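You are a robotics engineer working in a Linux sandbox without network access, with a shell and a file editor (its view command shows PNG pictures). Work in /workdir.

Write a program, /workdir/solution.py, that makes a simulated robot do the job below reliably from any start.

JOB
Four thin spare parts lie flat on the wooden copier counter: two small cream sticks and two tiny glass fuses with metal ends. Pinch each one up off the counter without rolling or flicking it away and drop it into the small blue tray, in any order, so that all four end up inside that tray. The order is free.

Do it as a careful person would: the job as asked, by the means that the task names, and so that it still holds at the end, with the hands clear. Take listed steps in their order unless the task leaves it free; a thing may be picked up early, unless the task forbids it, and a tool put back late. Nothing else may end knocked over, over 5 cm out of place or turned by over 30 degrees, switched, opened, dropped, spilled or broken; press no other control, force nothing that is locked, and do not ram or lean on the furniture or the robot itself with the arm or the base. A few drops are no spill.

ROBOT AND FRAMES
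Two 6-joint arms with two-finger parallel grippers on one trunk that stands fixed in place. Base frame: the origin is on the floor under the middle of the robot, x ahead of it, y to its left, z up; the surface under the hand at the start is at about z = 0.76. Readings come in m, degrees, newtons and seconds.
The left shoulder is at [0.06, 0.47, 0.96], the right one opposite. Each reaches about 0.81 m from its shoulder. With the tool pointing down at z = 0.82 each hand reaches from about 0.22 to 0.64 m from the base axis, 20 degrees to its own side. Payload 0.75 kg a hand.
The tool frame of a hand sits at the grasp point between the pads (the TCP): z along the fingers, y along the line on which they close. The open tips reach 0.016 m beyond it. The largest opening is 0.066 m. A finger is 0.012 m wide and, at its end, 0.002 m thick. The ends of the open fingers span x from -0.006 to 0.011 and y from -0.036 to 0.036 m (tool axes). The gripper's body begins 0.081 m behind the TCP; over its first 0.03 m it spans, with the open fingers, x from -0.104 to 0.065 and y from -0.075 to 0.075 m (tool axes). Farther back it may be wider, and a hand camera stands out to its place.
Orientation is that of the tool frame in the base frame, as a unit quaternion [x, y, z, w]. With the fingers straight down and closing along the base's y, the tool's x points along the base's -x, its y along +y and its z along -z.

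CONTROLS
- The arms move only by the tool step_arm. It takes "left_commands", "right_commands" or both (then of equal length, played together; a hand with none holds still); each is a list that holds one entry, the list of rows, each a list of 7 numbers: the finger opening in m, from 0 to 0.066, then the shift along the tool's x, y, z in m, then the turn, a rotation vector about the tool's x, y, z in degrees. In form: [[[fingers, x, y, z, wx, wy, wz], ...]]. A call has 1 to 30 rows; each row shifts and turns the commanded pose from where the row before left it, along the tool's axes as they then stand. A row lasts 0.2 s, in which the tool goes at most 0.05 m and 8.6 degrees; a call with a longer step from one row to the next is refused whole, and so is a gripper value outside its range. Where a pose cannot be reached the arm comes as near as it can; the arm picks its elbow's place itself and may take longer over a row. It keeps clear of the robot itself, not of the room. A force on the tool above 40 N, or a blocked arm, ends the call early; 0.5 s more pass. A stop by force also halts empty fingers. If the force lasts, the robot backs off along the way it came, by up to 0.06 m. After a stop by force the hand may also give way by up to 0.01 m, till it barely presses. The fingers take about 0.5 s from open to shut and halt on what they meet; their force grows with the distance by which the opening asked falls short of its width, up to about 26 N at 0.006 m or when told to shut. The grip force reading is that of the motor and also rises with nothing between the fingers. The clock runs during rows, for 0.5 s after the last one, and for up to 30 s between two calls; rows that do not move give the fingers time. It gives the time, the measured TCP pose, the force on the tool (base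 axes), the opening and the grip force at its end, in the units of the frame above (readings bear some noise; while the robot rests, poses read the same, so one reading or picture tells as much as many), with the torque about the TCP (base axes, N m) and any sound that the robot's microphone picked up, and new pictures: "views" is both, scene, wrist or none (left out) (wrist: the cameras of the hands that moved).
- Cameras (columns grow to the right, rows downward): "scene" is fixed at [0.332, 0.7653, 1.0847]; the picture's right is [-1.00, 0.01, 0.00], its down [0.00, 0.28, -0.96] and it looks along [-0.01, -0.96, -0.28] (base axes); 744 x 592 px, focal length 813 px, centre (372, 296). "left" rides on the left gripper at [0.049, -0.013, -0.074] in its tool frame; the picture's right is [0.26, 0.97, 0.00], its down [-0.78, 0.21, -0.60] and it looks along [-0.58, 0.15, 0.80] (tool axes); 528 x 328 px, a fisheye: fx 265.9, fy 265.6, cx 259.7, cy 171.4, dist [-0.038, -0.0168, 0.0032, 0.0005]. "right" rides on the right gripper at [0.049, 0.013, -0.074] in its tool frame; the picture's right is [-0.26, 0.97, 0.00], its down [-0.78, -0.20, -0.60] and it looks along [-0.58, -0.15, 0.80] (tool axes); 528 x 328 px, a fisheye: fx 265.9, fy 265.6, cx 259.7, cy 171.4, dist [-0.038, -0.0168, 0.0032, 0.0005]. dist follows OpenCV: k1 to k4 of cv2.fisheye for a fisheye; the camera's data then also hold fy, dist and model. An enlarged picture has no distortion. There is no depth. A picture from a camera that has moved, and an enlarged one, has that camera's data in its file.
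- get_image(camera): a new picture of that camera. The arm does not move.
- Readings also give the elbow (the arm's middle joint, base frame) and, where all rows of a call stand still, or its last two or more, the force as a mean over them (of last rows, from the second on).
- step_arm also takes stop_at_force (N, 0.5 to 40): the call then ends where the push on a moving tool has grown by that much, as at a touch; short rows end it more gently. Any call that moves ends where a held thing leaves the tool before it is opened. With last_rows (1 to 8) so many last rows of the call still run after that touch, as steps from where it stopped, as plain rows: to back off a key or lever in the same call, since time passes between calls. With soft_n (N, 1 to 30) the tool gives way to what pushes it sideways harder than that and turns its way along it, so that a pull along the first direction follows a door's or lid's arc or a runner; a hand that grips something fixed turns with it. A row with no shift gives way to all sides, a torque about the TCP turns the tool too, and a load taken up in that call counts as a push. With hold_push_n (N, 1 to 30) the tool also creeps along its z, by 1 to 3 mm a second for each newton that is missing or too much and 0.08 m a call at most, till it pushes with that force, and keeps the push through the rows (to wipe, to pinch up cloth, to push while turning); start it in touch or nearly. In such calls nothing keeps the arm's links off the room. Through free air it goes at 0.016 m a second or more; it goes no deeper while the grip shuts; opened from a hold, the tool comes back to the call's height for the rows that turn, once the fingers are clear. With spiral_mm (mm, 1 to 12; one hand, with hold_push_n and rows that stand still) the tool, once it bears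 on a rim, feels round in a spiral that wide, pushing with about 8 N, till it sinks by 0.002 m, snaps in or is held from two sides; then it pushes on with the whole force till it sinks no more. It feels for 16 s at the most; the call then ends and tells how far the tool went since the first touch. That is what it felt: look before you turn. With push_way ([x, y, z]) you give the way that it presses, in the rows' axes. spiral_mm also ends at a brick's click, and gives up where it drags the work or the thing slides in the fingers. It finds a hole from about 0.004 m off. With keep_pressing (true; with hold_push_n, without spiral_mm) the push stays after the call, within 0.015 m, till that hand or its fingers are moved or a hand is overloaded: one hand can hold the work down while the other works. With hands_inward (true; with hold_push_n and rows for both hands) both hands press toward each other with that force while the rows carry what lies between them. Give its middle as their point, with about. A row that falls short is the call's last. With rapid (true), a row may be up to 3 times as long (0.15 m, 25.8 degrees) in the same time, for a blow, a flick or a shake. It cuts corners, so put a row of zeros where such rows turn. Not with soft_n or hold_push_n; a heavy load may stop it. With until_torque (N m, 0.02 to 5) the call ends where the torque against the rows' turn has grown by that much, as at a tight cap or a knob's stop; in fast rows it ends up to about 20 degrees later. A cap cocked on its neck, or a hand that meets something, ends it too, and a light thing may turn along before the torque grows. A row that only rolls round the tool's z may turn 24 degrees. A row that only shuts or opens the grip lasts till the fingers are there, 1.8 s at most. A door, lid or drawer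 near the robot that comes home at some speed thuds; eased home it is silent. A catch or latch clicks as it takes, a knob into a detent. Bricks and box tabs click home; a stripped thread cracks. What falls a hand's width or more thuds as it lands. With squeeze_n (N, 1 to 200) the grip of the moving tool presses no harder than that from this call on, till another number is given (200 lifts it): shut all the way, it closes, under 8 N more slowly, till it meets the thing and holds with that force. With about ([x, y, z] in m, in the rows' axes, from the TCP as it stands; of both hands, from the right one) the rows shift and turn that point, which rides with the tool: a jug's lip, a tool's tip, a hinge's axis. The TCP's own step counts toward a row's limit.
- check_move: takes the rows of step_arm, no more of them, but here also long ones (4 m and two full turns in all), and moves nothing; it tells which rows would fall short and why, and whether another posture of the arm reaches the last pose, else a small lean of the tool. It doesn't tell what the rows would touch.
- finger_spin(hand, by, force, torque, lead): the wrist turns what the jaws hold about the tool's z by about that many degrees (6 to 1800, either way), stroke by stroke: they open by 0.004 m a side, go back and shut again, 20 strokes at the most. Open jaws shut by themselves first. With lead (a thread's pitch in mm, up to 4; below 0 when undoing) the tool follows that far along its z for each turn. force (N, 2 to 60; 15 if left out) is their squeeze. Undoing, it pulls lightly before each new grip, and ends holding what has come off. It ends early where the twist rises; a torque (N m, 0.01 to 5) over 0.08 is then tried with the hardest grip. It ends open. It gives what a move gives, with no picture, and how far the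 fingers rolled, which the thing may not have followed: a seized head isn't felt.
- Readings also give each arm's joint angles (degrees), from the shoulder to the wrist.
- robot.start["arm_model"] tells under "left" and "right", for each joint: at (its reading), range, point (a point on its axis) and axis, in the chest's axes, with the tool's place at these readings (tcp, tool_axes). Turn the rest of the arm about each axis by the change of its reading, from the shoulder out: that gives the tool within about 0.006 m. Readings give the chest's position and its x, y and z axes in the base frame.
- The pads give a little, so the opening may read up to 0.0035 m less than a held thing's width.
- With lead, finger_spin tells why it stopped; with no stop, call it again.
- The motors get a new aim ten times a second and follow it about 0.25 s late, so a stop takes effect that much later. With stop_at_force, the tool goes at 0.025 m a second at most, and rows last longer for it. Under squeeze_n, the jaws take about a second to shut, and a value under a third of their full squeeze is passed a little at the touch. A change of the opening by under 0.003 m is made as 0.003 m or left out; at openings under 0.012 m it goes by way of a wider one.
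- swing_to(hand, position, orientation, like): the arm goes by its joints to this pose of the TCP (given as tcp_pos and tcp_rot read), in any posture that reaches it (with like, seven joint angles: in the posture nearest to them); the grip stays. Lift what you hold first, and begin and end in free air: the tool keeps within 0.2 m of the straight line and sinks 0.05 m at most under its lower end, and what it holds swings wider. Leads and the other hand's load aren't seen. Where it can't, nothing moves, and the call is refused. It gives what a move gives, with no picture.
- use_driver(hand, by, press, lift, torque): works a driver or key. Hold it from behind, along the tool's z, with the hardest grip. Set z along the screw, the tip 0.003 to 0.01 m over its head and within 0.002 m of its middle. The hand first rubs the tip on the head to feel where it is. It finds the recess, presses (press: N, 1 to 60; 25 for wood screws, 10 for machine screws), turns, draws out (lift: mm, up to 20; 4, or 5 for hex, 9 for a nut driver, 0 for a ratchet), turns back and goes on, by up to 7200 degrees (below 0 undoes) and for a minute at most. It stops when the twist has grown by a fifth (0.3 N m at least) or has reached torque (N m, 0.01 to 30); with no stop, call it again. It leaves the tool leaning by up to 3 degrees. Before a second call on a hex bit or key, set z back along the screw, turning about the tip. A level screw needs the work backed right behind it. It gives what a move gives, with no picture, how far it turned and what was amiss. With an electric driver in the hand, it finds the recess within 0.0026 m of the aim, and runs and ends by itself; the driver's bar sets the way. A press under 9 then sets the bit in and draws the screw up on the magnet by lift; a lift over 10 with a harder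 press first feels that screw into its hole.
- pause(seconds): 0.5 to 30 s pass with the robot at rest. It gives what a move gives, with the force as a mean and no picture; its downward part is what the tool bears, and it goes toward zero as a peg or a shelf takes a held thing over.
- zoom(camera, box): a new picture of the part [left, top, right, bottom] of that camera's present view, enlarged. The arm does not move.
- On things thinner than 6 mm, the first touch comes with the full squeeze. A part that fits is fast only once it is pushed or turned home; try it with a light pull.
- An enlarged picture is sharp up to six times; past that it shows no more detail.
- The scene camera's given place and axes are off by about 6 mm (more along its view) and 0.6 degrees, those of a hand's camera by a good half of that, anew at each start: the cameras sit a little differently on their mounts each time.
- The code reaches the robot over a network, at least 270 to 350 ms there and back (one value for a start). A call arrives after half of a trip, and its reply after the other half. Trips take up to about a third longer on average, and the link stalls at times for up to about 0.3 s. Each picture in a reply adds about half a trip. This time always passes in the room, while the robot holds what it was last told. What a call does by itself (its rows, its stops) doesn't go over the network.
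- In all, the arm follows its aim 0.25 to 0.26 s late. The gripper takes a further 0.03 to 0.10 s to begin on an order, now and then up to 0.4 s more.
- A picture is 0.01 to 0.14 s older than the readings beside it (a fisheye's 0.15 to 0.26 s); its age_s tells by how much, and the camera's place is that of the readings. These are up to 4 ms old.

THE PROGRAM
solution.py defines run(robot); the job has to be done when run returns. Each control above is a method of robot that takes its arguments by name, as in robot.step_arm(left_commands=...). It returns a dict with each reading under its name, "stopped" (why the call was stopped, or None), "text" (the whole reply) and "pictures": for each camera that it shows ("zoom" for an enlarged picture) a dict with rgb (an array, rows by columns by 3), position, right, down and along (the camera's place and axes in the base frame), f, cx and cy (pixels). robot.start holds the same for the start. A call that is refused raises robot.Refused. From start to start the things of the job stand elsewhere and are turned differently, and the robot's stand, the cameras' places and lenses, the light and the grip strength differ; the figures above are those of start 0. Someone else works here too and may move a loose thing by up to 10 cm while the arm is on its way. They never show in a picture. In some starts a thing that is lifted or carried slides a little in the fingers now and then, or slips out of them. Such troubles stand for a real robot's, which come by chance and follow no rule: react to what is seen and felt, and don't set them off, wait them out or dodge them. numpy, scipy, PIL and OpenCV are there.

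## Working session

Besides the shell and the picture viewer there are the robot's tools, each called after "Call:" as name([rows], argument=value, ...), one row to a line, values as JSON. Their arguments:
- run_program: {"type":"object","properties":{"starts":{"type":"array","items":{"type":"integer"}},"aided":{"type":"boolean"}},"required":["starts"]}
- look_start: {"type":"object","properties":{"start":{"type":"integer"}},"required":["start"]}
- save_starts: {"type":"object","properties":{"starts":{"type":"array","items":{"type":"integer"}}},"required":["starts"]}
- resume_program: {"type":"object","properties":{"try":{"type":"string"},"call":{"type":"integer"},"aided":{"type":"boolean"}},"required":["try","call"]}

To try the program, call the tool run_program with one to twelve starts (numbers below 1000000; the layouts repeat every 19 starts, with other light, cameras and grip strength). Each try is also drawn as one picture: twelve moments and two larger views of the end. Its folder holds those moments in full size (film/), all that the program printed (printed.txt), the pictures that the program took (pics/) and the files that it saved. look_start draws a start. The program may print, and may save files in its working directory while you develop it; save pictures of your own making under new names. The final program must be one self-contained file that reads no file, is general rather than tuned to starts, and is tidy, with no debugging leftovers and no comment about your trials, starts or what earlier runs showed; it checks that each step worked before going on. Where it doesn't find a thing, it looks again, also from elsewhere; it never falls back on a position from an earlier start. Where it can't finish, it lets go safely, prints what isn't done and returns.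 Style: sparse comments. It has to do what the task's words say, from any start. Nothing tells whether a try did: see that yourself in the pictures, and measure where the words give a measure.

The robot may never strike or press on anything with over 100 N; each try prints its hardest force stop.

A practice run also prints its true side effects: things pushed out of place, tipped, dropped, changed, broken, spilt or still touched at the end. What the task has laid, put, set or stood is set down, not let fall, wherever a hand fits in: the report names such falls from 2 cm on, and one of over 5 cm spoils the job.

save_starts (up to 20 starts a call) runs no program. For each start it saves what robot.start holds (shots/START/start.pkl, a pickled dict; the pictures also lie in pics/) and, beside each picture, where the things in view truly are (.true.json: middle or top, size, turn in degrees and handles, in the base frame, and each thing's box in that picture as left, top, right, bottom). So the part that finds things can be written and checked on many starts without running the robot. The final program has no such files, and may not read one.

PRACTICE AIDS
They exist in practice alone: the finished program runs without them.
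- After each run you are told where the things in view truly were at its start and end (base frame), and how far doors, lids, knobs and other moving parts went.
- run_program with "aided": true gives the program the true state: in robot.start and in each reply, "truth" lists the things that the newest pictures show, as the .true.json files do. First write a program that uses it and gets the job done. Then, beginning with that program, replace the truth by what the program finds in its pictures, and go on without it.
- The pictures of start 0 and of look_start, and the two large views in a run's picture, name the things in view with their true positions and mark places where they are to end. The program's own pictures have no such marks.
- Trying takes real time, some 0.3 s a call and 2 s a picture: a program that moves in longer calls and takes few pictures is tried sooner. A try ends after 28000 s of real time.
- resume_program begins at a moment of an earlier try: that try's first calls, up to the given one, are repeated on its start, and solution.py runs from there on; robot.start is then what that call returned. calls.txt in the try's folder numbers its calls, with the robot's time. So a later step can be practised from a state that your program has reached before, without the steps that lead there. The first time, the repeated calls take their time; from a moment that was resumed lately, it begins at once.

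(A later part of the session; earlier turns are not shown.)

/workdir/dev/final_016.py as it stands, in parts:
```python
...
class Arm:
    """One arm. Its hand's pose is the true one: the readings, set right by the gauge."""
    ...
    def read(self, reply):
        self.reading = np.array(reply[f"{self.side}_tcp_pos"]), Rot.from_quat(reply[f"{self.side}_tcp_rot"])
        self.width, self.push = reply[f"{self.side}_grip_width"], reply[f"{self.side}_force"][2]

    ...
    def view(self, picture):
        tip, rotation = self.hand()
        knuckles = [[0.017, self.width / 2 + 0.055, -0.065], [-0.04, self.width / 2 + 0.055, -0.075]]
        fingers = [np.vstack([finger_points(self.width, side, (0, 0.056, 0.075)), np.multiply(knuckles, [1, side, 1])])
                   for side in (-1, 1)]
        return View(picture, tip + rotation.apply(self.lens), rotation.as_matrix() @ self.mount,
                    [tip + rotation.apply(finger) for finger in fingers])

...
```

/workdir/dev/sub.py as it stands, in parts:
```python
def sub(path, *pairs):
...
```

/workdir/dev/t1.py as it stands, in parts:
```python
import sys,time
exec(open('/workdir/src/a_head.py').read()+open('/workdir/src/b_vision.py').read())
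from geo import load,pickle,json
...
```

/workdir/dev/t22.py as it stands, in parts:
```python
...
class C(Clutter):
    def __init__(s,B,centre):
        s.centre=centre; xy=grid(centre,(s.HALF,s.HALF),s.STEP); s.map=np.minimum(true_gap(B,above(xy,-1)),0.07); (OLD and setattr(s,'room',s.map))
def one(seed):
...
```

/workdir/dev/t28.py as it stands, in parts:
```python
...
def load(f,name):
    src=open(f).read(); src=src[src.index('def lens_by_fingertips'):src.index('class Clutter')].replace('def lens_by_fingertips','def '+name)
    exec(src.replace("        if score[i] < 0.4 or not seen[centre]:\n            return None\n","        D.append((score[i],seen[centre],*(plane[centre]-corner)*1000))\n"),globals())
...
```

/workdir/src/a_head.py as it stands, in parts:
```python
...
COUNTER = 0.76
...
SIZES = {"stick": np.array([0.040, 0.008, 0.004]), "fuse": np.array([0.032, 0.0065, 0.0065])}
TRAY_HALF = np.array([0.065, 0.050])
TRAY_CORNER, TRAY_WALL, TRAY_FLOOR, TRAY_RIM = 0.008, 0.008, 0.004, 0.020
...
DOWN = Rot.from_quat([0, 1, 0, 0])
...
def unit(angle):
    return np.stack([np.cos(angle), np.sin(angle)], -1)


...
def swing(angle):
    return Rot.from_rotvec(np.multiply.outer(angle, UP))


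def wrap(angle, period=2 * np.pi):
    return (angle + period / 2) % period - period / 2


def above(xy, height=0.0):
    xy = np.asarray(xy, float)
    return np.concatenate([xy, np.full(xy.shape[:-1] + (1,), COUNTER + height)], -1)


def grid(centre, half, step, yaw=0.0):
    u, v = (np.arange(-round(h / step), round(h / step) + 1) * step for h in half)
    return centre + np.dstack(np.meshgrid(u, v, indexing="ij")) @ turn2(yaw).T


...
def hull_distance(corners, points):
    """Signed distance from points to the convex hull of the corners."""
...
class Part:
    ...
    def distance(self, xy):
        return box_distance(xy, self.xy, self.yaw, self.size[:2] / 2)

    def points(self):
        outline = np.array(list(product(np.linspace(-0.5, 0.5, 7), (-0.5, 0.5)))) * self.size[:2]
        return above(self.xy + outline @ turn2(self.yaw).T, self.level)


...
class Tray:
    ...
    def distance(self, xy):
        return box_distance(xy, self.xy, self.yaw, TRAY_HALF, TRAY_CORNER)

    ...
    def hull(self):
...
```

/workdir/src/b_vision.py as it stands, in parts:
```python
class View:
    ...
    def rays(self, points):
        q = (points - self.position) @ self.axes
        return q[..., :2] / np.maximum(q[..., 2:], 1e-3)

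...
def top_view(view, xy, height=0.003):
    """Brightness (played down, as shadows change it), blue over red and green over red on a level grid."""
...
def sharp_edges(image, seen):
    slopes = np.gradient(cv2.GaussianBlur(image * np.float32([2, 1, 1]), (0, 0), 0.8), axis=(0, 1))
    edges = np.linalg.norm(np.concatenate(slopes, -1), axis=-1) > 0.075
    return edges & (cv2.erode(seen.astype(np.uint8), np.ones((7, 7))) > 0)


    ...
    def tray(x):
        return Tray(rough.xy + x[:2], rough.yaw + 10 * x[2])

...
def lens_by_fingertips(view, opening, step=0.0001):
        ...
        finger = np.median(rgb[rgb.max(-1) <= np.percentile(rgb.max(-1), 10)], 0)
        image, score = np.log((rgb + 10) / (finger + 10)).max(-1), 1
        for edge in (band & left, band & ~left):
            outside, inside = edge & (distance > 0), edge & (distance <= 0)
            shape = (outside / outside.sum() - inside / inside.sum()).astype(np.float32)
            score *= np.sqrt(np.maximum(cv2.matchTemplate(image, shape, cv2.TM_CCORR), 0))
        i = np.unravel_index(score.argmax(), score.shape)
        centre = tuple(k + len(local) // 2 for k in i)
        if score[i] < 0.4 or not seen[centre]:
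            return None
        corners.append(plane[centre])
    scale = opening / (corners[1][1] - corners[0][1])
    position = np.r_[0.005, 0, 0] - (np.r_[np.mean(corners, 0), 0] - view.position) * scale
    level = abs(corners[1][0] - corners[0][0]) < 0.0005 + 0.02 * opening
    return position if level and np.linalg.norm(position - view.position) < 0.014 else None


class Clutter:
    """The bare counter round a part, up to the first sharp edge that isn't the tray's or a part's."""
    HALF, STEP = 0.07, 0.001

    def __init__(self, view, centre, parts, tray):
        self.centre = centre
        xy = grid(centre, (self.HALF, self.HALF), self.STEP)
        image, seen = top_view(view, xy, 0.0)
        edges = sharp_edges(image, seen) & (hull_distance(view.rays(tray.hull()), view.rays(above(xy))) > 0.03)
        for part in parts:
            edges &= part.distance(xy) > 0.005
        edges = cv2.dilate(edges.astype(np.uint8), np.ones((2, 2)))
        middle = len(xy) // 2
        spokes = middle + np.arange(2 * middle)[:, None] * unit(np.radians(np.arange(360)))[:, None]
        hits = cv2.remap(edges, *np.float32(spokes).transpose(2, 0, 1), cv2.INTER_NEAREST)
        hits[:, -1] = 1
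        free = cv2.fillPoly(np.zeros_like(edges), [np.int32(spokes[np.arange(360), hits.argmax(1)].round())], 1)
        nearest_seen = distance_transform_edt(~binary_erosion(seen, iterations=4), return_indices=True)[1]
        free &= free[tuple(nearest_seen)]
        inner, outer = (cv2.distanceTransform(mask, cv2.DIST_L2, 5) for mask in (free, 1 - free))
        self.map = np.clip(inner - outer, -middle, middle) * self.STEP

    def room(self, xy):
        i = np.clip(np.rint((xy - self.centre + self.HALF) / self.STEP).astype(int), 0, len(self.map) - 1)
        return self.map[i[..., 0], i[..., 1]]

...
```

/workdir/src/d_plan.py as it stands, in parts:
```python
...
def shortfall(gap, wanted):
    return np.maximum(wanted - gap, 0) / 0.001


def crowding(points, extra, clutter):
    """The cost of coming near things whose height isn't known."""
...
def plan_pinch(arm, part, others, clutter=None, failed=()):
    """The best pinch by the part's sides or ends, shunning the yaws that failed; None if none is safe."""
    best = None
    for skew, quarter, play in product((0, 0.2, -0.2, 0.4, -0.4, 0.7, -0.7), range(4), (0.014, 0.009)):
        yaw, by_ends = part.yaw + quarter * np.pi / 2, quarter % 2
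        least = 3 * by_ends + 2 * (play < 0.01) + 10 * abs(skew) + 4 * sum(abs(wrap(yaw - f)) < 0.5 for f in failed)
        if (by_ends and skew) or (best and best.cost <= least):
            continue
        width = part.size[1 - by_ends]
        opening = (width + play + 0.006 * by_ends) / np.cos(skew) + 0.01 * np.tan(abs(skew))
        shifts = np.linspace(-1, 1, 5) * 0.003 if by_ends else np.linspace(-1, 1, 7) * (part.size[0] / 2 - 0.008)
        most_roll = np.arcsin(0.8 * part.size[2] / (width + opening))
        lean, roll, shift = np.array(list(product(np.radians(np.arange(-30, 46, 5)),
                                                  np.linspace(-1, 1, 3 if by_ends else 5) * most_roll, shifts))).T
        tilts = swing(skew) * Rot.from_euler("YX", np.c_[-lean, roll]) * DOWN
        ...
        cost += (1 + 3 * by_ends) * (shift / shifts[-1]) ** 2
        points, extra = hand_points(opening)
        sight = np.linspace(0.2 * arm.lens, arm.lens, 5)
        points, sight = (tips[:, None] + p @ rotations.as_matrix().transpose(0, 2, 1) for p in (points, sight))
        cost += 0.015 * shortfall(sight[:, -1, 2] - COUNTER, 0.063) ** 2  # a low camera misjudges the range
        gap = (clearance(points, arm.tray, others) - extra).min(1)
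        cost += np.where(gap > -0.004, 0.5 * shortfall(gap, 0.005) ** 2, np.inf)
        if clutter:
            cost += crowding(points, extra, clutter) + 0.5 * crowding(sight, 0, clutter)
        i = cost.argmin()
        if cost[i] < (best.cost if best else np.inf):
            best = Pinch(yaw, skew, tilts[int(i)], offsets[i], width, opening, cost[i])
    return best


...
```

```bash
cd /workdir/dev; sed -i 's/if score\[i\] < 0.4 or not seen\[centre\]/if score[i] < 0.35 or not seen[centre]/' ../src/b_vision.py; J=/tmp/bash_jobs.1000/3c8fc6affb9a; for i in $(seq 110); do [ -f $J/rc ] && break; sleep 5; done; cat $J/rc $J/stdout $J/stderr
```

```text
0
246 59
009_start20 8 edge at -131 cam 85 at0.000 on0.027 first None
009_start20 12 edge at -52 cam 9 at0.194 on0.023 first -41
009_start20 18 edge at -233 cam 154 at0.000 on0.027 first None
009_start20 26 edge at -125 cam 68 at0.000 on0.026 first None
009_start20 32 edge at -222 cam 171 at0.000 on0.036 first -31
009_start21 10 edge at -23 cam -13 at0.197 on0.015 first -17
009_start21 27 edge at -209 cam 136 at0.000 on0.027 first None
009_start21 35 edge at -149 cam 103 at0.000 on0.036 first -28
009_start22 21 edge at -70 cam 39 at0.214 on0.032 first -21
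009_start24 8 edge at -55 cam 9 at0.236 on0.019 first -45
009_start24 12 edge at -27 cam -16 at0.334 on0.013 first -21
009_start24 18 edge at -60 cam 17 at0.249 on0.020 first -51
009_start25 14 edge at -24 cam -18 at0.248 on0.019 first -14
009_start25 24 edge at -57 cam 17 at0.244 on0.019 first -47
009_start25 40 edge at -203 cam 124 at0.000 on0.032 first -5
009_start31 11 edge at -53 cam -1 at0.241 on0.018 first -41
009_start31 32 edge at -208 cam 136 at0.000 on0.028 first None
009_start33 9 edge at -45 cam 4 at0.273 on0.022 first -39
009_start33 24 edge at -62 cam 14 at0.260 on0.020 first -56
009_start33 543 edge at -4 cam -39 at0.109 on0.000 first 0
009_start34 6 edge at -201 cam 140 at0.000 on0.033 first -15
009_start34 16 edge at -58 cam 20 at0.206 on0.020 first -52
009_start34 22 edge at -74 cam 28 at0.019 on0.028 first None
010_start23 14 edge at -41 cam 4 at0.198 on0.021 first -33
010_start23 18 edge at -31 cam -10 at0.222 on0.021 first -24
010_start23 30 edge at -29 cam -7 at0.187 on0.024 first -19
010_start23 48 edge at -107 cam 55 at0.000 on0.034 first -27
010_start26 8 edge at -49 cam 9 at0.250 on0.021 first -38
010_start26 14 edge at -194 cam 140 at0.000 on0.030 first None
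010_start28 26 edge at -195 cam 115 at0.000 on0.030 first None
010_start30 10 edge at -62 cam 27 at0.209 on0.018 first -51
010_start30 16 edge at -34 cam -18 at0.451 on0.013 first -26
010_start30 22 edge at -31 cam -12 at0.259 on0.012 first -21
010_start33 12 edge at -46 cam 21 at0.244 on0.022 first -40
010_start33 17 edge at -65 cam 9 at0.219 on0.026 first -50
010_start33 24 edge at -63 cam 14 at0.248 on0.020 first -57
010_start34 10 edge at -58 cam 19 at0.190 on0.022 first -51
010_start34 15 edge at -203 cam 148 at0.000 on0.032 first -15
010_start34 23 edge at -66 cam 24 at0.235 on0.026 first -60
010_start34 29 edge at -74 cam 27 at0.022 on0.026 first None
010_start35 9 edge at -48 cam 6 at0.275 on0.025 first -35
010_start35 20 edge at -198 cam 155 at0.000 on0.025 first None
010_start35 26 edge at -193 cam 138 at0.000 on0.030 first None
010_start37 14 edge at -225 cam 177 at0.000 on0.027 first None
010_start37 20 edge at -67 cam 35 at0.290 on0.020 first -58
011_start21 8 edge at -21 cam -13 at0.212 on0.016 first -17
011_start21 15 edge at -34 cam -13 at0.196 on0.020 first -25
011_start21 21 edge at -159 cam 103 at0.000 on0.029 first None
011_start21 28 edge at -149 cam 100 at0.000 on0.032 first -27
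011_start21 35 edge at -207 cam 128 at0.000 on0.029 first None
011_start21 42 edge at -118 cam 66 at0.000 on0.050 first 0
011_start21 46 edge at -114 cam 122 at0.000 on0.075 first 0
011_start22 34 edge at -214 cam 165 at0.000 on0.026 first None
011_start23 8 edge at -45 cam 6 at0.244 on0.022 first -34
011_start23 15 edge at -95 cam 57 at0.000 on0.029 first None
011_start23 21 edge at -31 cam 0 at0.183 on0.022 first -20
011_start23 34 edge at -114 cam 54 at0.000 on0.034 first -28
011_start28 21 edge at -194 cam 110 at0.000 on0.032 first -3
011_start28 39 edge at -110 cam 58 at0.000 on0.029 first None
011_start28 56 edge at -111 cam 92 at0.000 on0.027 first None
012_start21 8 edge at -21 cam -15 at0.214 on0.015 first -17
012_start21 13 edge at -159 cam 106 at0.000 on0.029 first None
012_start21 19 edge at -149 cam 103 at0.000 on0.036 first -28
012_start21 25 edge at -207 cam 126 at0.000 on0.029 first None
012_start26 8 edge at -49 cam 9 at0.249 on0.020 first -38
012_start26 15 edge at -193 cam 138 at0.000 on0.033 first -5
012_start26 27 edge at -139 cam 82 at0.000 on0.025 first None
012_start26 66 edge at -78 cam 40 at0.019 on0.029 first None
012_start26 77 edge at -80 cam 13 at0.017 on0.034 first -24
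012_start30 8 edge at -62 cam 27 at0.211 on0.018 first -51
012_start30 13 edge at -34 cam -13 at0.242 on0.012 first -25
012_start30 19 edge at -68 cam 39 at0.290 on0.021 first -64
012_start30 25 edge at -30 cam -12 at0.247 on0.012 first -21
013_start19 8 edge at -200 cam 134 at0.000 on0.032 first -9
013_start19 18 edge at -211 cam 158 at0.000 on0.029 first None
013_start19 25 edge at -41 cam -11 at0.239 on0.024 first -32
013_start19 37 edge at -83 cam 39 at0.000 on0.029 first None
013_start20 8 edge at -129 cam 81 at0.000 on0.028 first None
013_start20 21 edge at -233 cam 147 at0.000 on0.026 first None
013_start20 27 edge at -125 cam 64 at0.000 on0.027 first None
013_start20 39 edge at -387 cam 225 at0.000 on0.027 first None
013_start20 49 edge at -222 cam 162 at0.000 on0.038 first -31
013_start29 8 edge at -23 cam -21 at0.236 on0.015 first -13
013_start29 53 edge at -298 cam 237 at0.000 on0.115 first -8
013_start33 8 edge at -46 cam 19 at0.243 on0.022 first -40
013_start33 28 edge at -243 cam 144 at0.000 on0.025 first None
013_start33 35 edge at -63 cam 15 at0.248 on0.019 first -57
014_start39 8 edge at -232 cam 150 at0.000 on0.026 first None
014_start39 20 edge at -126 cam 71 at0.000 on0.025 first None
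014_start39 26 edge at -222 cam 171 at0.000 on0.032 first -31
014_start40 8 edge at -19 cam -15 at0.206 on0.014 first -18
014_start40 18 edge at -158 cam 102 at0.000 on0.025 first None
014_start40 24 edge at -149 cam 99 at0.000 on0.042 first -24
014_start40 30 edge at -206 cam 122 at0.000 on0.025 first None
014_start41 12 edge at -43 cam -9 at0.239 on0.022 first -32
014_start41 18 edge at -172 cam 118 at0.000 on0.027 first None
014_start41 24 edge at -213 cam 154 at0.000 on0.028 first None
014_start43 8 edge at -55 cam 10 at0.246 on0.020 first -45
014_start43 14 edge at -190 cam 138 at0.000 on0.026 first None
014_start43 20 edge at -27 cam -15 at0.328 on0.017 first -21
014_start43 26 edge at -100 cam 54 at0.000 on0.026 first None
014_start45 8 edge at -50 cam 10 at0.246 on0.019 first -38
014_start45 13 edge at -196 cam 144 at0.000 on0.027 first None
014_start45 19 edge at -48 cam -9 at0.210 on0.017 first -38
014_start45 37 edge at -204 cam 148 at0.000 on0.028 first None
014_start46 14 edge at -198 cam 156 at0.000 on0.031 first -8
014_start47 14 edge at -108 cam 58 at0.000 on0.027 first None
014_start47 20 edge at -142 cam 83 at0.000 on0.026 first None
014_start47 26 edge at -194 cam 110 at0.000 on0.033 first -3
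015_start20 8 edge at -129 cam 81 at0.000 on0.028 first None
015_start20 20 edge at -288 cam 180 at0.000 on0.025 first None
015_start20 28 edge at -233 cam 148 at0.000 on0.027 first None
015_start20 34 edge at -126 cam 62 at0.000 on0.028 first None
015_start20 43 edge at -222 cam 164 at0.000 on0.036 first -31
015_start20 49 edge at -335 cam 237 at0.000 on0.026 first None
015_start20 55 edge at -249 cam 150 at0.000 on0.026 first None
015_start29 8 edge at -22 cam -21 at0.234 on0.014 first -12
015_start29 12 edge at -50 cam 13 at0.222 on0.024 first -40
015_start29 57 edge at -49 cam -14 at0.219 on0.021 first -40
015_start29 66 edge at -364 cam 252 at0.000 on0.029 first None
015_start29 91 edge at -366 cam 259 at0.000 on0.027 first None
015_start33 8 edge at -46 cam 20 at0.244 on0.024 first -40
015_start33 21 edge at -243 cam 143 at0.000 on0.025 first None
015_start33 44 edge at -62 cam 15 at0.244 on0.020 first -57
015_start33 50 edge at -322 cam 226 at0.000 on0.028 first None
015_start33 98 edge at -410 cam 238 at0.000 on0.026 first None
017_start55 8 edge at -10 cam -32 at0.310 on0.000 first -1
017_start55 14 edge at -241 cam 177 at0.000 on0.028 first None
017_start55 21 edge at -166 cam 117 at0.000 on0.025 first None
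017_start606 8 edge at -235 cam 170 at0.000 on0.026 first None
017_start606 15 edge at -10 cam -31 at0.215 on0.000 first -1
017_start606 29 edge at -11 cam 23 at0.201 on0.000 first -1
017_start74 8 edge at -10 cam -30 at0.223 on0.000 first -1
017_start74 16 edge at -237 cam 170 at0.000 on0.029 first None
017_start74 34 edge at -11 cam 25 at0.196 on0.000 first -1
017_start93 8 edge at -242 cam 179 at0.000 on0.026 first None
017_start93 15 edge at -12 cam -27 at0.248 on0.000 first -1
017_start93 21 edge at -22 cam 34 at0.201 on0.016 first -10
[0.02 0.03 0.05]
```

```bash
cd /workdir/dev; python3 - <<'E'
from sub import sub
sub('src/b_vision.py',(("class Clutter:","        edges = cv2.dilate(edges"),'''def front_edge(edges, seen):
    """Offset and heading of the nearest long straight edge on the robot's side; both point sets are about a part."""
    lines, offsets = [(-1.0, 0.0, 0.0)], np.arange(-0.0705, 0, 0.001)
    for yaw in np.radians(np.arange(-6, 7)):
        hits, total = (np.histogram(points @ unit(yaw), offsets)[0] for points in (edges, seen))
        lines += [(at, share, yaw) for at, share in zip(offsets, hits / np.maximum(total, 80)) if share > 0.7]
    return max(lines)[::2]


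class Clutter:
    """The bare counter round a part, up to the first sharp edge that isn't the tray's, a part's or its own."""
    HALF, STEP = 0.07, 0.001

    def __init__(self, view, centre, parts, tray):
        self.centre = centre
        xy = grid(centre, (self.HALF, self.HALF), self.STEP)
        image, seen = top_view(view, xy, 0.0)
        edges, seen = sharp_edges(image, seen), binary_erosion(seen, iterations=4)
        edges &= hull_distance(view.rays(tray.hull()), view.rays(above(xy))) > 0.03
        self.front = front_edge(xy[edges & seen] - centre, xy[seen] - centre)
        edges &= self.support(xy) > 0.004
        for part in parts:
            edges &= part.distance(xy) > 0.005
'''),("distance_transform_edt(~binary_erosion(seen, iterations=4), return_indices=True)[1]","distance_transform_edt(~seen, return_indices=True)[1]"),
("""    def room(self, xy):
""",'''    def support(self, xy):
        """How far inside the counter's front edge the points lie."""
        offset, yaw = self.front
        return (xy - self.centre) @ unit(yaw) - offset

    def room(self, xy):
'''))
sub('src/d_plan.py',("""            cost += crowding(points, extra, clutter) + 0.5 * crowding(sight, 0, clutter)
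""","""            footing = np.maximum(clutter.support(points[..., :2]), points[..., 2] - COUNTER).min(1)
            cost += crowding(points, extra, clutter) + 0.5 * crowding(sight, 0, clutter)
            cost += 3 * shortfall(footing, 0.002) ** 2
"""),("""        least = 3 * by_ends + 2 * (play < 0.01) + 10 * abs(skew) + 4 * sum(abs(wrap(yaw - f)) < 0.5 for f in failed)
""","""        least = END_PINCH_COST[part.kind] * by_ends + 2 * (play < 0.01) + 10 * abs(skew)
        least += 4 * sum(abs(wrap(yaw - f)) < 0.5 for f in failed)
"""))
sub('src/a_head.py',("TRAY_HALF = ",'END_PINCH_COST = {"stick": 9, "fuse": 3}\nTRAY_HALF = '))
E
sed -i 's/        s.centre=centre; xy=grid/        s.front=(-1.0,0.0); s.centre=centre; xy=grid/' t22.py
cat > t29.py <<'E'
from lib import *
from multiprocessing import Pool
class R: start=pickle.load(open('/workdir/shots/0/start.pkl','rb'))
OLD={}; exec(open('final_016.py').read(),OLD)
def fmt(x):
    if not x: return 'None'
    e=np.degrees((swing(-x.skew)*x.tilt*DOWN.inv()).as_euler("YXZ")); return f"yaw{np.degrees(x.yaw):4.0f} lean{-e[0]:3.0f} roll{e[1]:3.0f} sk{x.skew} w{x.width*1000:.0f}/{x.opening*1000:.0f} c{x.cost:.1f}"
O=looks()
def one(i):
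    o=O[i]; p=o['part']; arm=Arm(R,o['side']); arm.tray=o['tray']; c=Clutter(o['view'],p.xy,o['others']+[p],arm.tray)
    e=(o['edge']-p.xy[0])*1000
    if e<-75 and c.front[0]==-1 and 'all' not in sys.argv: return
    a=fmt(OLD['plan_pinch'](arm,p,o['others'],OLD['Clutter'](o['view'],p.xy,o['others']+[p],arm.tray))); b=fmt(plan_pinch(arm,p,o['others'],c))
    if 'all' in sys.argv and (e>=-75 or a.split(' c')[0]==b.split(' c')[0]): return
    return f"{o['run'][:3]}_{o['run'][9:]}:{o['i']} L{o['k']} {p.kind} edge{e:.0f} found{c.front[0]*1000:.0f} {np.degrees(c.front[1]):.0f} | {a} | {b}"
if __name__=='__main__': print('\n'.join(filter(None,Pool().map(one,range(len(O)),4))))
E
python3 t29.py
```

```text
009_20:12 L1 stick edge-52 found-44 1 | yaw 125 lean 15 roll  3 sk0 w8/22 c1.9 | yaw 125 lean -0 roll  0 sk0 w8/22 c0.5
009_21:10 L2 stick edge-23 found-19 1 | yaw  40 lean-20 roll  0 sk0 w8/22 c3.7 | yaw 220 lean -0 roll  0 sk0 w8/22 c0.4
009_22:21 L3 fuse edge-70 found-63 -1 | yaw  41 lean -0 roll  5 sk0.2 w6/23 c3.6 | yaw  41 lean 10 roll  0 sk0 w6/20 c0.4
009_24:8 L5 stick edge-55 found-49 0 | yaw  49 lean -5 roll  0 sk0 w8/22 c4.4 | yaw  49 lean  5 roll  0 sk0 w8/22 c0.6
009_24:12 L5 stick edge-27 found-24 4 | yaw  58 lean-20 roll  3 sk-0.2 w8/24 c6.6 | yaw  58 lean  5 roll  0 sk0 w8/22 c0.2
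009_24:18 L5 stick edge-60 found-54 1 | yaw 228 lean  5 roll -3 sk0 w8/22 c1.4 | yaw 228 lean -0 roll  0 sk0 w8/22 c0.5
009_25:14 L6 fuse edge-24 found-18 2 | yaw  61 lean-10 roll  7 sk-0.7 w6/35 c16.4 | yaw 241 lean -5 roll  0 sk0 w6/20 c0.8
009_25:24 L6 fuse edge-57 found-49 2 | yaw 248 lean -0 roll -6 sk0 w6/20 c1.1 | yaw 248 lean -0 roll  0 sk0 w6/20 c0.2
009_31:11 L12 stick edge-53 found-45 5 | yaw 182 lean -0 roll -3 sk0 w8/22 c2.8 | yaw   2 lean 10 roll  0 sk0 w8/22 c0.4
009_33:9 L14 stick edge-45 found-43 2 | yaw 255 lean  5 roll -6 sk0 w8/22 c3.3 | yaw 255 lean -0 roll  0 sk0 w8/22 c0.2
009_33:24 L14 fuse edge-62 found-60 2 | yaw   8 lean-10 roll  0 sk0 w6/20 c0.7 | yaw   8 lean -0 roll  0 sk0 w6/20 c0.2
009_33:543 L14 fuse edge-4 found-1 -6 | yaw  80 lean -0 roll -7 sk0 w6/16 c50.0 | yaw 170 lean-30 roll  4 sk0 w32/52 c22.3
009_34:16 L15 stick edge-58 found-54 0 | yaw  45 lean-10 roll  3 sk0 w8/22 c2.1 | yaw  45 lean -0 roll  0 sk0 w8/22 c0.0
009_34:22 L15 fuse edge-74 found-1000 0 | yaw  72 lean -0 roll  0 sk0 w6/20 c0.2 | yaw  72 lean -0 roll  0 sk0 w6/20 c0.2
010_23:14 L4 stick edge-41 found-37 4 | yaw  34 lean-15 roll  0 sk0 w8/22 c2.2 | yaw  34 lean -0 roll  0 sk0 w8/22 c0.0
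010_23:18 L4 stick edge-31 found-27 6 | yaw  34 lean -5 roll  7 sk0 w8/17 c8.5 | yaw  34 lean 10 roll -3 sk0 w8/22 c1.7
010_23:30 L4 stick edge-29 found-23 4 | yaw -31 lean-15 roll -3 sk0 w8/22 c2.3 | yaw 149 lean  5 roll  0 sk0 w8/22 c0.6
010_26:8 L7 stick edge-49 found-41 3 | yaw 198 lean 10 roll  0 sk0 w8/22 c1.3 | yaw  18 lean -0 roll  0 sk0 w8/22 c0.3
010_30:10 L11 stick edge-62 found-53 0 | yaw 108 lean -0 roll  3 sk0 w8/22 c1.6 | yaw 108 lean -0 roll  0 sk0 w8/22 c0.2
010_30:16 L11 stick edge-34 found-28 2 | yaw -55 lean-20 roll -3 sk0 w8/22 c3.5 | yaw -55 lean -0 roll  0 sk0 w8/22 c0.5
010_30:22 L11 fuse edge-31 found-25 0 | yaw  17 lean-15 roll  0 sk0 w32/52 c5.4 | yaw 107 lean -0 roll  0 sk0 w6/20 c0.2
010_30:28 L11 fuse edge-71 found-65 0 | yaw 238 lean  5 roll -6 sk0 w6/20 c1.1 | yaw 238 lean-10 roll  0 sk0 w6/20 c0.7
010_33:12 L14 stick edge-46 found-44 0 | yaw  75 lean -5 roll  3 sk0 w8/22 c3.1 | yaw 255 lean -0 roll  0 sk0 w8/22 c0.2
010_33:17 L14 stick edge-65 found-53 0 | yaw  72 lean  5 roll  3 sk0 w8/22 c2.2 | yaw  72 lean  5 roll  0 sk0 w8/22 c0.1
010_33:24 L14 fuse edge-63 found-60 2 | yaw  10 lean-10 roll  0 sk0 w6/20 c0.7 | yaw  10 lean -0 roll  0 sk0 w6/20 c0.2
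010_34:10 L15 stick edge-58 found-54 0 | yaw  46 lean-10 roll  3 sk0 w8/22 c2.3 | yaw  46 lean -0 roll  0 sk0 w8/22 c0.0
010_34:23 L15 stick edge-66 found-61 0 | yaw  46 lean -5 roll  3 sk0 w8/22 c1.3 | yaw  46 lean -0 roll  0 sk0 w8/22 c0.2
010_34:29 L15 fuse edge-74 found-1000 0 | yaw  71 lean -0 roll  0 sk0 w6/20 c0.1 | yaw  71 lean -0 roll  0 sk0 w6/20 c0.1
010_35:9 L16 stick edge-48 found-38 2 | yaw  84 lean -0 roll  6 sk0 w8/22 c4.3 | yaw 264 lean -0 roll  0 sk0 w8/22 c0.1
010_37:20 L18 fuse edge-67 found-59 0 | yaw 104 lean -0 roll  6 sk0 w6/20 c1.2 | yaw 104 lean-10 roll  0 sk0 w6/20 c0.7
010_37:26 L18 fuse edge-72 found-66 0 | yaw 208 lean -0 roll  0 sk0 w6/20 c1.2 | yaw  28 lean 10 roll  0 sk0 w6/20 c0.6
011_21:8 L2 stick edge-21 found-20 1 | yaw  40 lean-20 roll  0 sk0 w8/22 c3.4 | yaw 220 lean -0 roll  0 sk0 w8/22 c0.4
011_21:15 L2 stick edge-34 found-28 -3 | yaw  64 lean  5 roll  7 sk0.2 w8/19 c15.2 | yaw  64 lean  5 roll  0 sk0 w8/22 c0.2
011_23:8 L4 stick edge-45 found-38 1 | yaw  31 lean-15 roll  0 sk0 w8/22 c3.3 | yaw  31 lean-10 roll -3 sk0 w8/22 c2.9
011_23:21 L4 stick edge-31 found-23 0 | yaw -35 lean-15 roll -3 sk0 w8/22 c2.3 | yaw 145 lean -0 roll  0 sk0 w8/22 c0.4
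012_21:8 L2 stick edge-21 found-20 1 | yaw  41 lean-20 roll  3 sk0 w8/22 c3.3 | yaw 221 lean -0 roll  0 sk0 w8/22 c0.4
012_26:8 L7 stick edge-49 found-41 3 | yaw 198 lean 10 roll  0 sk0 w8/22 c1.3 | yaw  18 lean -0 roll  0 sk0 w8/22 c0.3
012_30:8 L11 stick edge-62 found-53 0 | yaw 108 lean -0 roll  3 sk0 w8/22 c1.6 | yaw 108 lean -0 roll  0 sk0 w8/22 c0.2
012_30:13 L11 stick edge-34 found-28 3 | yaw -55 lean-20 roll -3 sk0 w8/22 c3.3 | yaw -55 lean -0 roll  0 sk0 w8/22 c0.5
012_30:19 L11 fuse edge-68 found-65 0 | yaw 239 lean  5 roll -6 sk0 w6/20 c1.1 | yaw 239 lean-10 roll  0 sk0 w6/20 c0.7
012_30:25 L11 fuse edge-30 found-24 2 | yaw  17 lean-15 roll  0 sk0 w32/52 c5.4 | yaw 107 lean -0 roll  0 sk0 w6/20 c0.2
013_19:25 L0 fuse edge-41 found-37 0 | yaw 255 lean -0 roll-11 sk0 w6/20 c4.7 | yaw 255 lean-10 roll  0 sk0 w6/20 c0.8
013_29:8 L10 stick edge-23 found-16 4 | yaw -14 lean-15 roll  0 sk0 w8/22 c2.4 | yaw -14 lean -0 roll  0 sk0 w8/22 c0.2
013_29:53 L10 fuse edge-298 found-10 0 | yaw  -8 lean 20 roll 11 sk0.4 w6/21 c43.8 | yaw  -8 lean 30 roll 14 sk0 w6/16 c12.7
013_29:121 L10 fuse edge-353 found-66 3 | yaw  52 lean 35 roll-10 sk-0.2 w6/23 c95.9 | yaw  52 lean 35 roll-10 sk-0.2 w6/23 c95.9
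013_33:8 L14 stick edge-46 found-43 1 | yaw  75 lean -0 roll  3 sk0 w8/22 c3.1 | yaw 255 lean -0 roll  0 sk0 w8/22 c0.2
013_33:35 L14 fuse edge-63 found-60 2 | yaw   9 lean-10 roll  0 sk0 w6/20 c0.7 | yaw   9 lean -0 roll  0 sk0 w6/20 c0.2
014_40:8 L2 stick edge-19 found-20 0 | yaw  40 lean-20 roll  0 sk0 w8/22 c3.3 | yaw 220 lean  5 roll  3 sk0 w8/22 c1.3
014_41:12 L3 stick edge-43 found-36 1 | yaw  69 lean -5 roll  3 sk0 w8/22 c7.9 | yaw  69 lean  5 roll  0 sk0 w8/22 c0.9
014_43:8 L5 stick edge-55 found-49 0 | yaw  49 lean -5 roll  0 sk0 w8/22 c4.4 | yaw  49 lean  5 roll  0 sk0 w8/22 c0.6
014_43:20 L5 stick edge-27 found-24 3 | yaw  58 lean-20 roll  3 sk0 w8/22 c5.4 | yaw  58 lean -0 roll  0 sk0 w8/22 c0.1
014_45:8 L7 stick edge-50 found-42 2 | yaw 199 lean 10 roll  0 sk0 w8/22 c1.3 | yaw  19 lean -0 roll  0 sk0 w8/22 c0.3
014_45:19 L7 stick edge-48 found-43 2 | yaw 199 lean 10 roll  0 sk0 w8/22 c1.4 | yaw  19 lean  5 roll  0 sk0 w8/22 c0.8
014_46:27 L8 fuse edge-74 found-65 0 | yaw -53 lean -5 roll  0 sk0 w6/20 c1.6 | yaw -53 lean -5 roll  6 sk0 w6/20 c0.8
015_29:8 L10 stick edge-22 found-16 4 | yaw -14 lean-15 roll  0 sk0 w8/22 c2.5 | yaw -14 lean -0 roll  0 sk0 w8/22 c0.2
015_29:12 L10 stick edge-50 found-44 0 | yaw 166 lean 15 roll  6 sk0 w8/22 c16.2 | yaw 166 lean-20 roll  0 sk0 w8/22 c3.7
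015_29:57 L10 stick edge-49 found-42 0 | yaw 166 lean 10 roll  7 sk0.2 w8/19 c15.6 | yaw 166 lean-20 roll  0 sk0 w8/22 c3.3
015_33:8 L14 stick edge-46 found-44 1 | yaw 254 lean -0 roll -6 sk0 w8/22 c3.1 | yaw 254 lean -0 roll  0 sk0 w8/22 c0.2
015_33:44 L14 fuse edge-62 found-60 2 | yaw   8 lean-10 roll  0 sk0 w6/20 c0.7 | yaw   8 lean -0 roll  0 sk0 w6/20 c0.2
017_55:8 L17 stick edge-10 found-3 -1 | yaw   6 lean-30 roll  2 sk0 w40/55 c30.7 | yaw  96 lean -0 roll  6 sk0 w8/22 c2.3
017_55:27 L17 fuse edge-73 found-1000 0 | yaw -25 lean -5 roll  0 sk0 w6/20 c0.6 | yaw -25 lean -5 roll  0 sk0 w6/20 c0.6
017_606:15 L17 stick edge-10 found-2 0 | yaw   7 lean-30 roll  0 sk0 w40/60 c25.7 | yaw  97 lean -0 roll  6 sk0 w8/22 c2.3
017_606:22 L17 fuse edge-71 found-1000 0 | yaw -22 lean -5 roll  0 sk0 w6/20 c0.9 | yaw -22 lean -5 roll  0 sk0 w6/20 c0.9
017_606:29 L17 stick edge-11 found-3 0 | yaw   7 lean-30 roll  0 sk0 w40/60 c24.3 | yaw  97 lean -0 roll  6 sk0 w8/22 c2.3
017_74:8 L17 stick edge-10 found-3 -1 | yaw   7 lean-30 roll  2 sk0 w40/55 c28.4 | yaw  97 lean -0 roll  6 sk0 w8/22 c2.3
017_74:28 L17 fuse edge-72 found-1000 0 | yaw -23 lean -5 roll  0 sk0 w6/20 c0.5 | yaw -23 lean -5 roll  0 sk0 w6/20 c0.5
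017_74:34 L17 stick edge-11 found-4 -2 | yaw   7 lean-25 roll  0 sk0 w40/60 c23.5 | yaw  97 lean -0 roll  6 sk0 w8/22 c2.3
017_93:15 L17 stick edge-12 found-3 -1 | yaw   6 lean-30 roll  0 sk0 w40/60 c26.6 | yaw  96 lean -0 roll  6 sk0 w8/22 c2.3
017_93:21 L17 stick edge-22 found-12 -3 | yaw 351 lean-20 roll  0 sk0 w40/60 c6.8 | yaw  81 lean -0 roll  0 sk0 w8/17 c2.1
017_93:27 L17 fuse edge-73 found-1000 0 | yaw -24 lean -5 roll  0 sk0 w6/20 c0.4 | yaw -24 lean -5 roll  0 sk0 w6/20 c0.4
```

```bash
cd /workdir; ls; md5sum solution.py dev/final_016.py; wc -l src/*.py; cat build.sh
```

```text
build.sh
dev
log.txt
pics
runs
shots
solution.py
src
start0
1b3513bebd41b47bf6887242fb3e2aed  solution.py
1b3513bebd41b47bf6887242fb3e2aed  dev/final_016.py
  153 src/a_head.py
  382 src/b_vision.py
  180 src/c_arm.py
  129 src/d_plan.py
  263 src/e_job.py
 1107 total
#!/bin/bash
cd /workdir
if [ "$1" = final ]; then cat src/*.py | grep -v "part.dbg" > solution.py; else cat src/*.py $1 dev/z_debug.py > solution.py; fi
python3 -c "import solution" && wc -l solution.py
```

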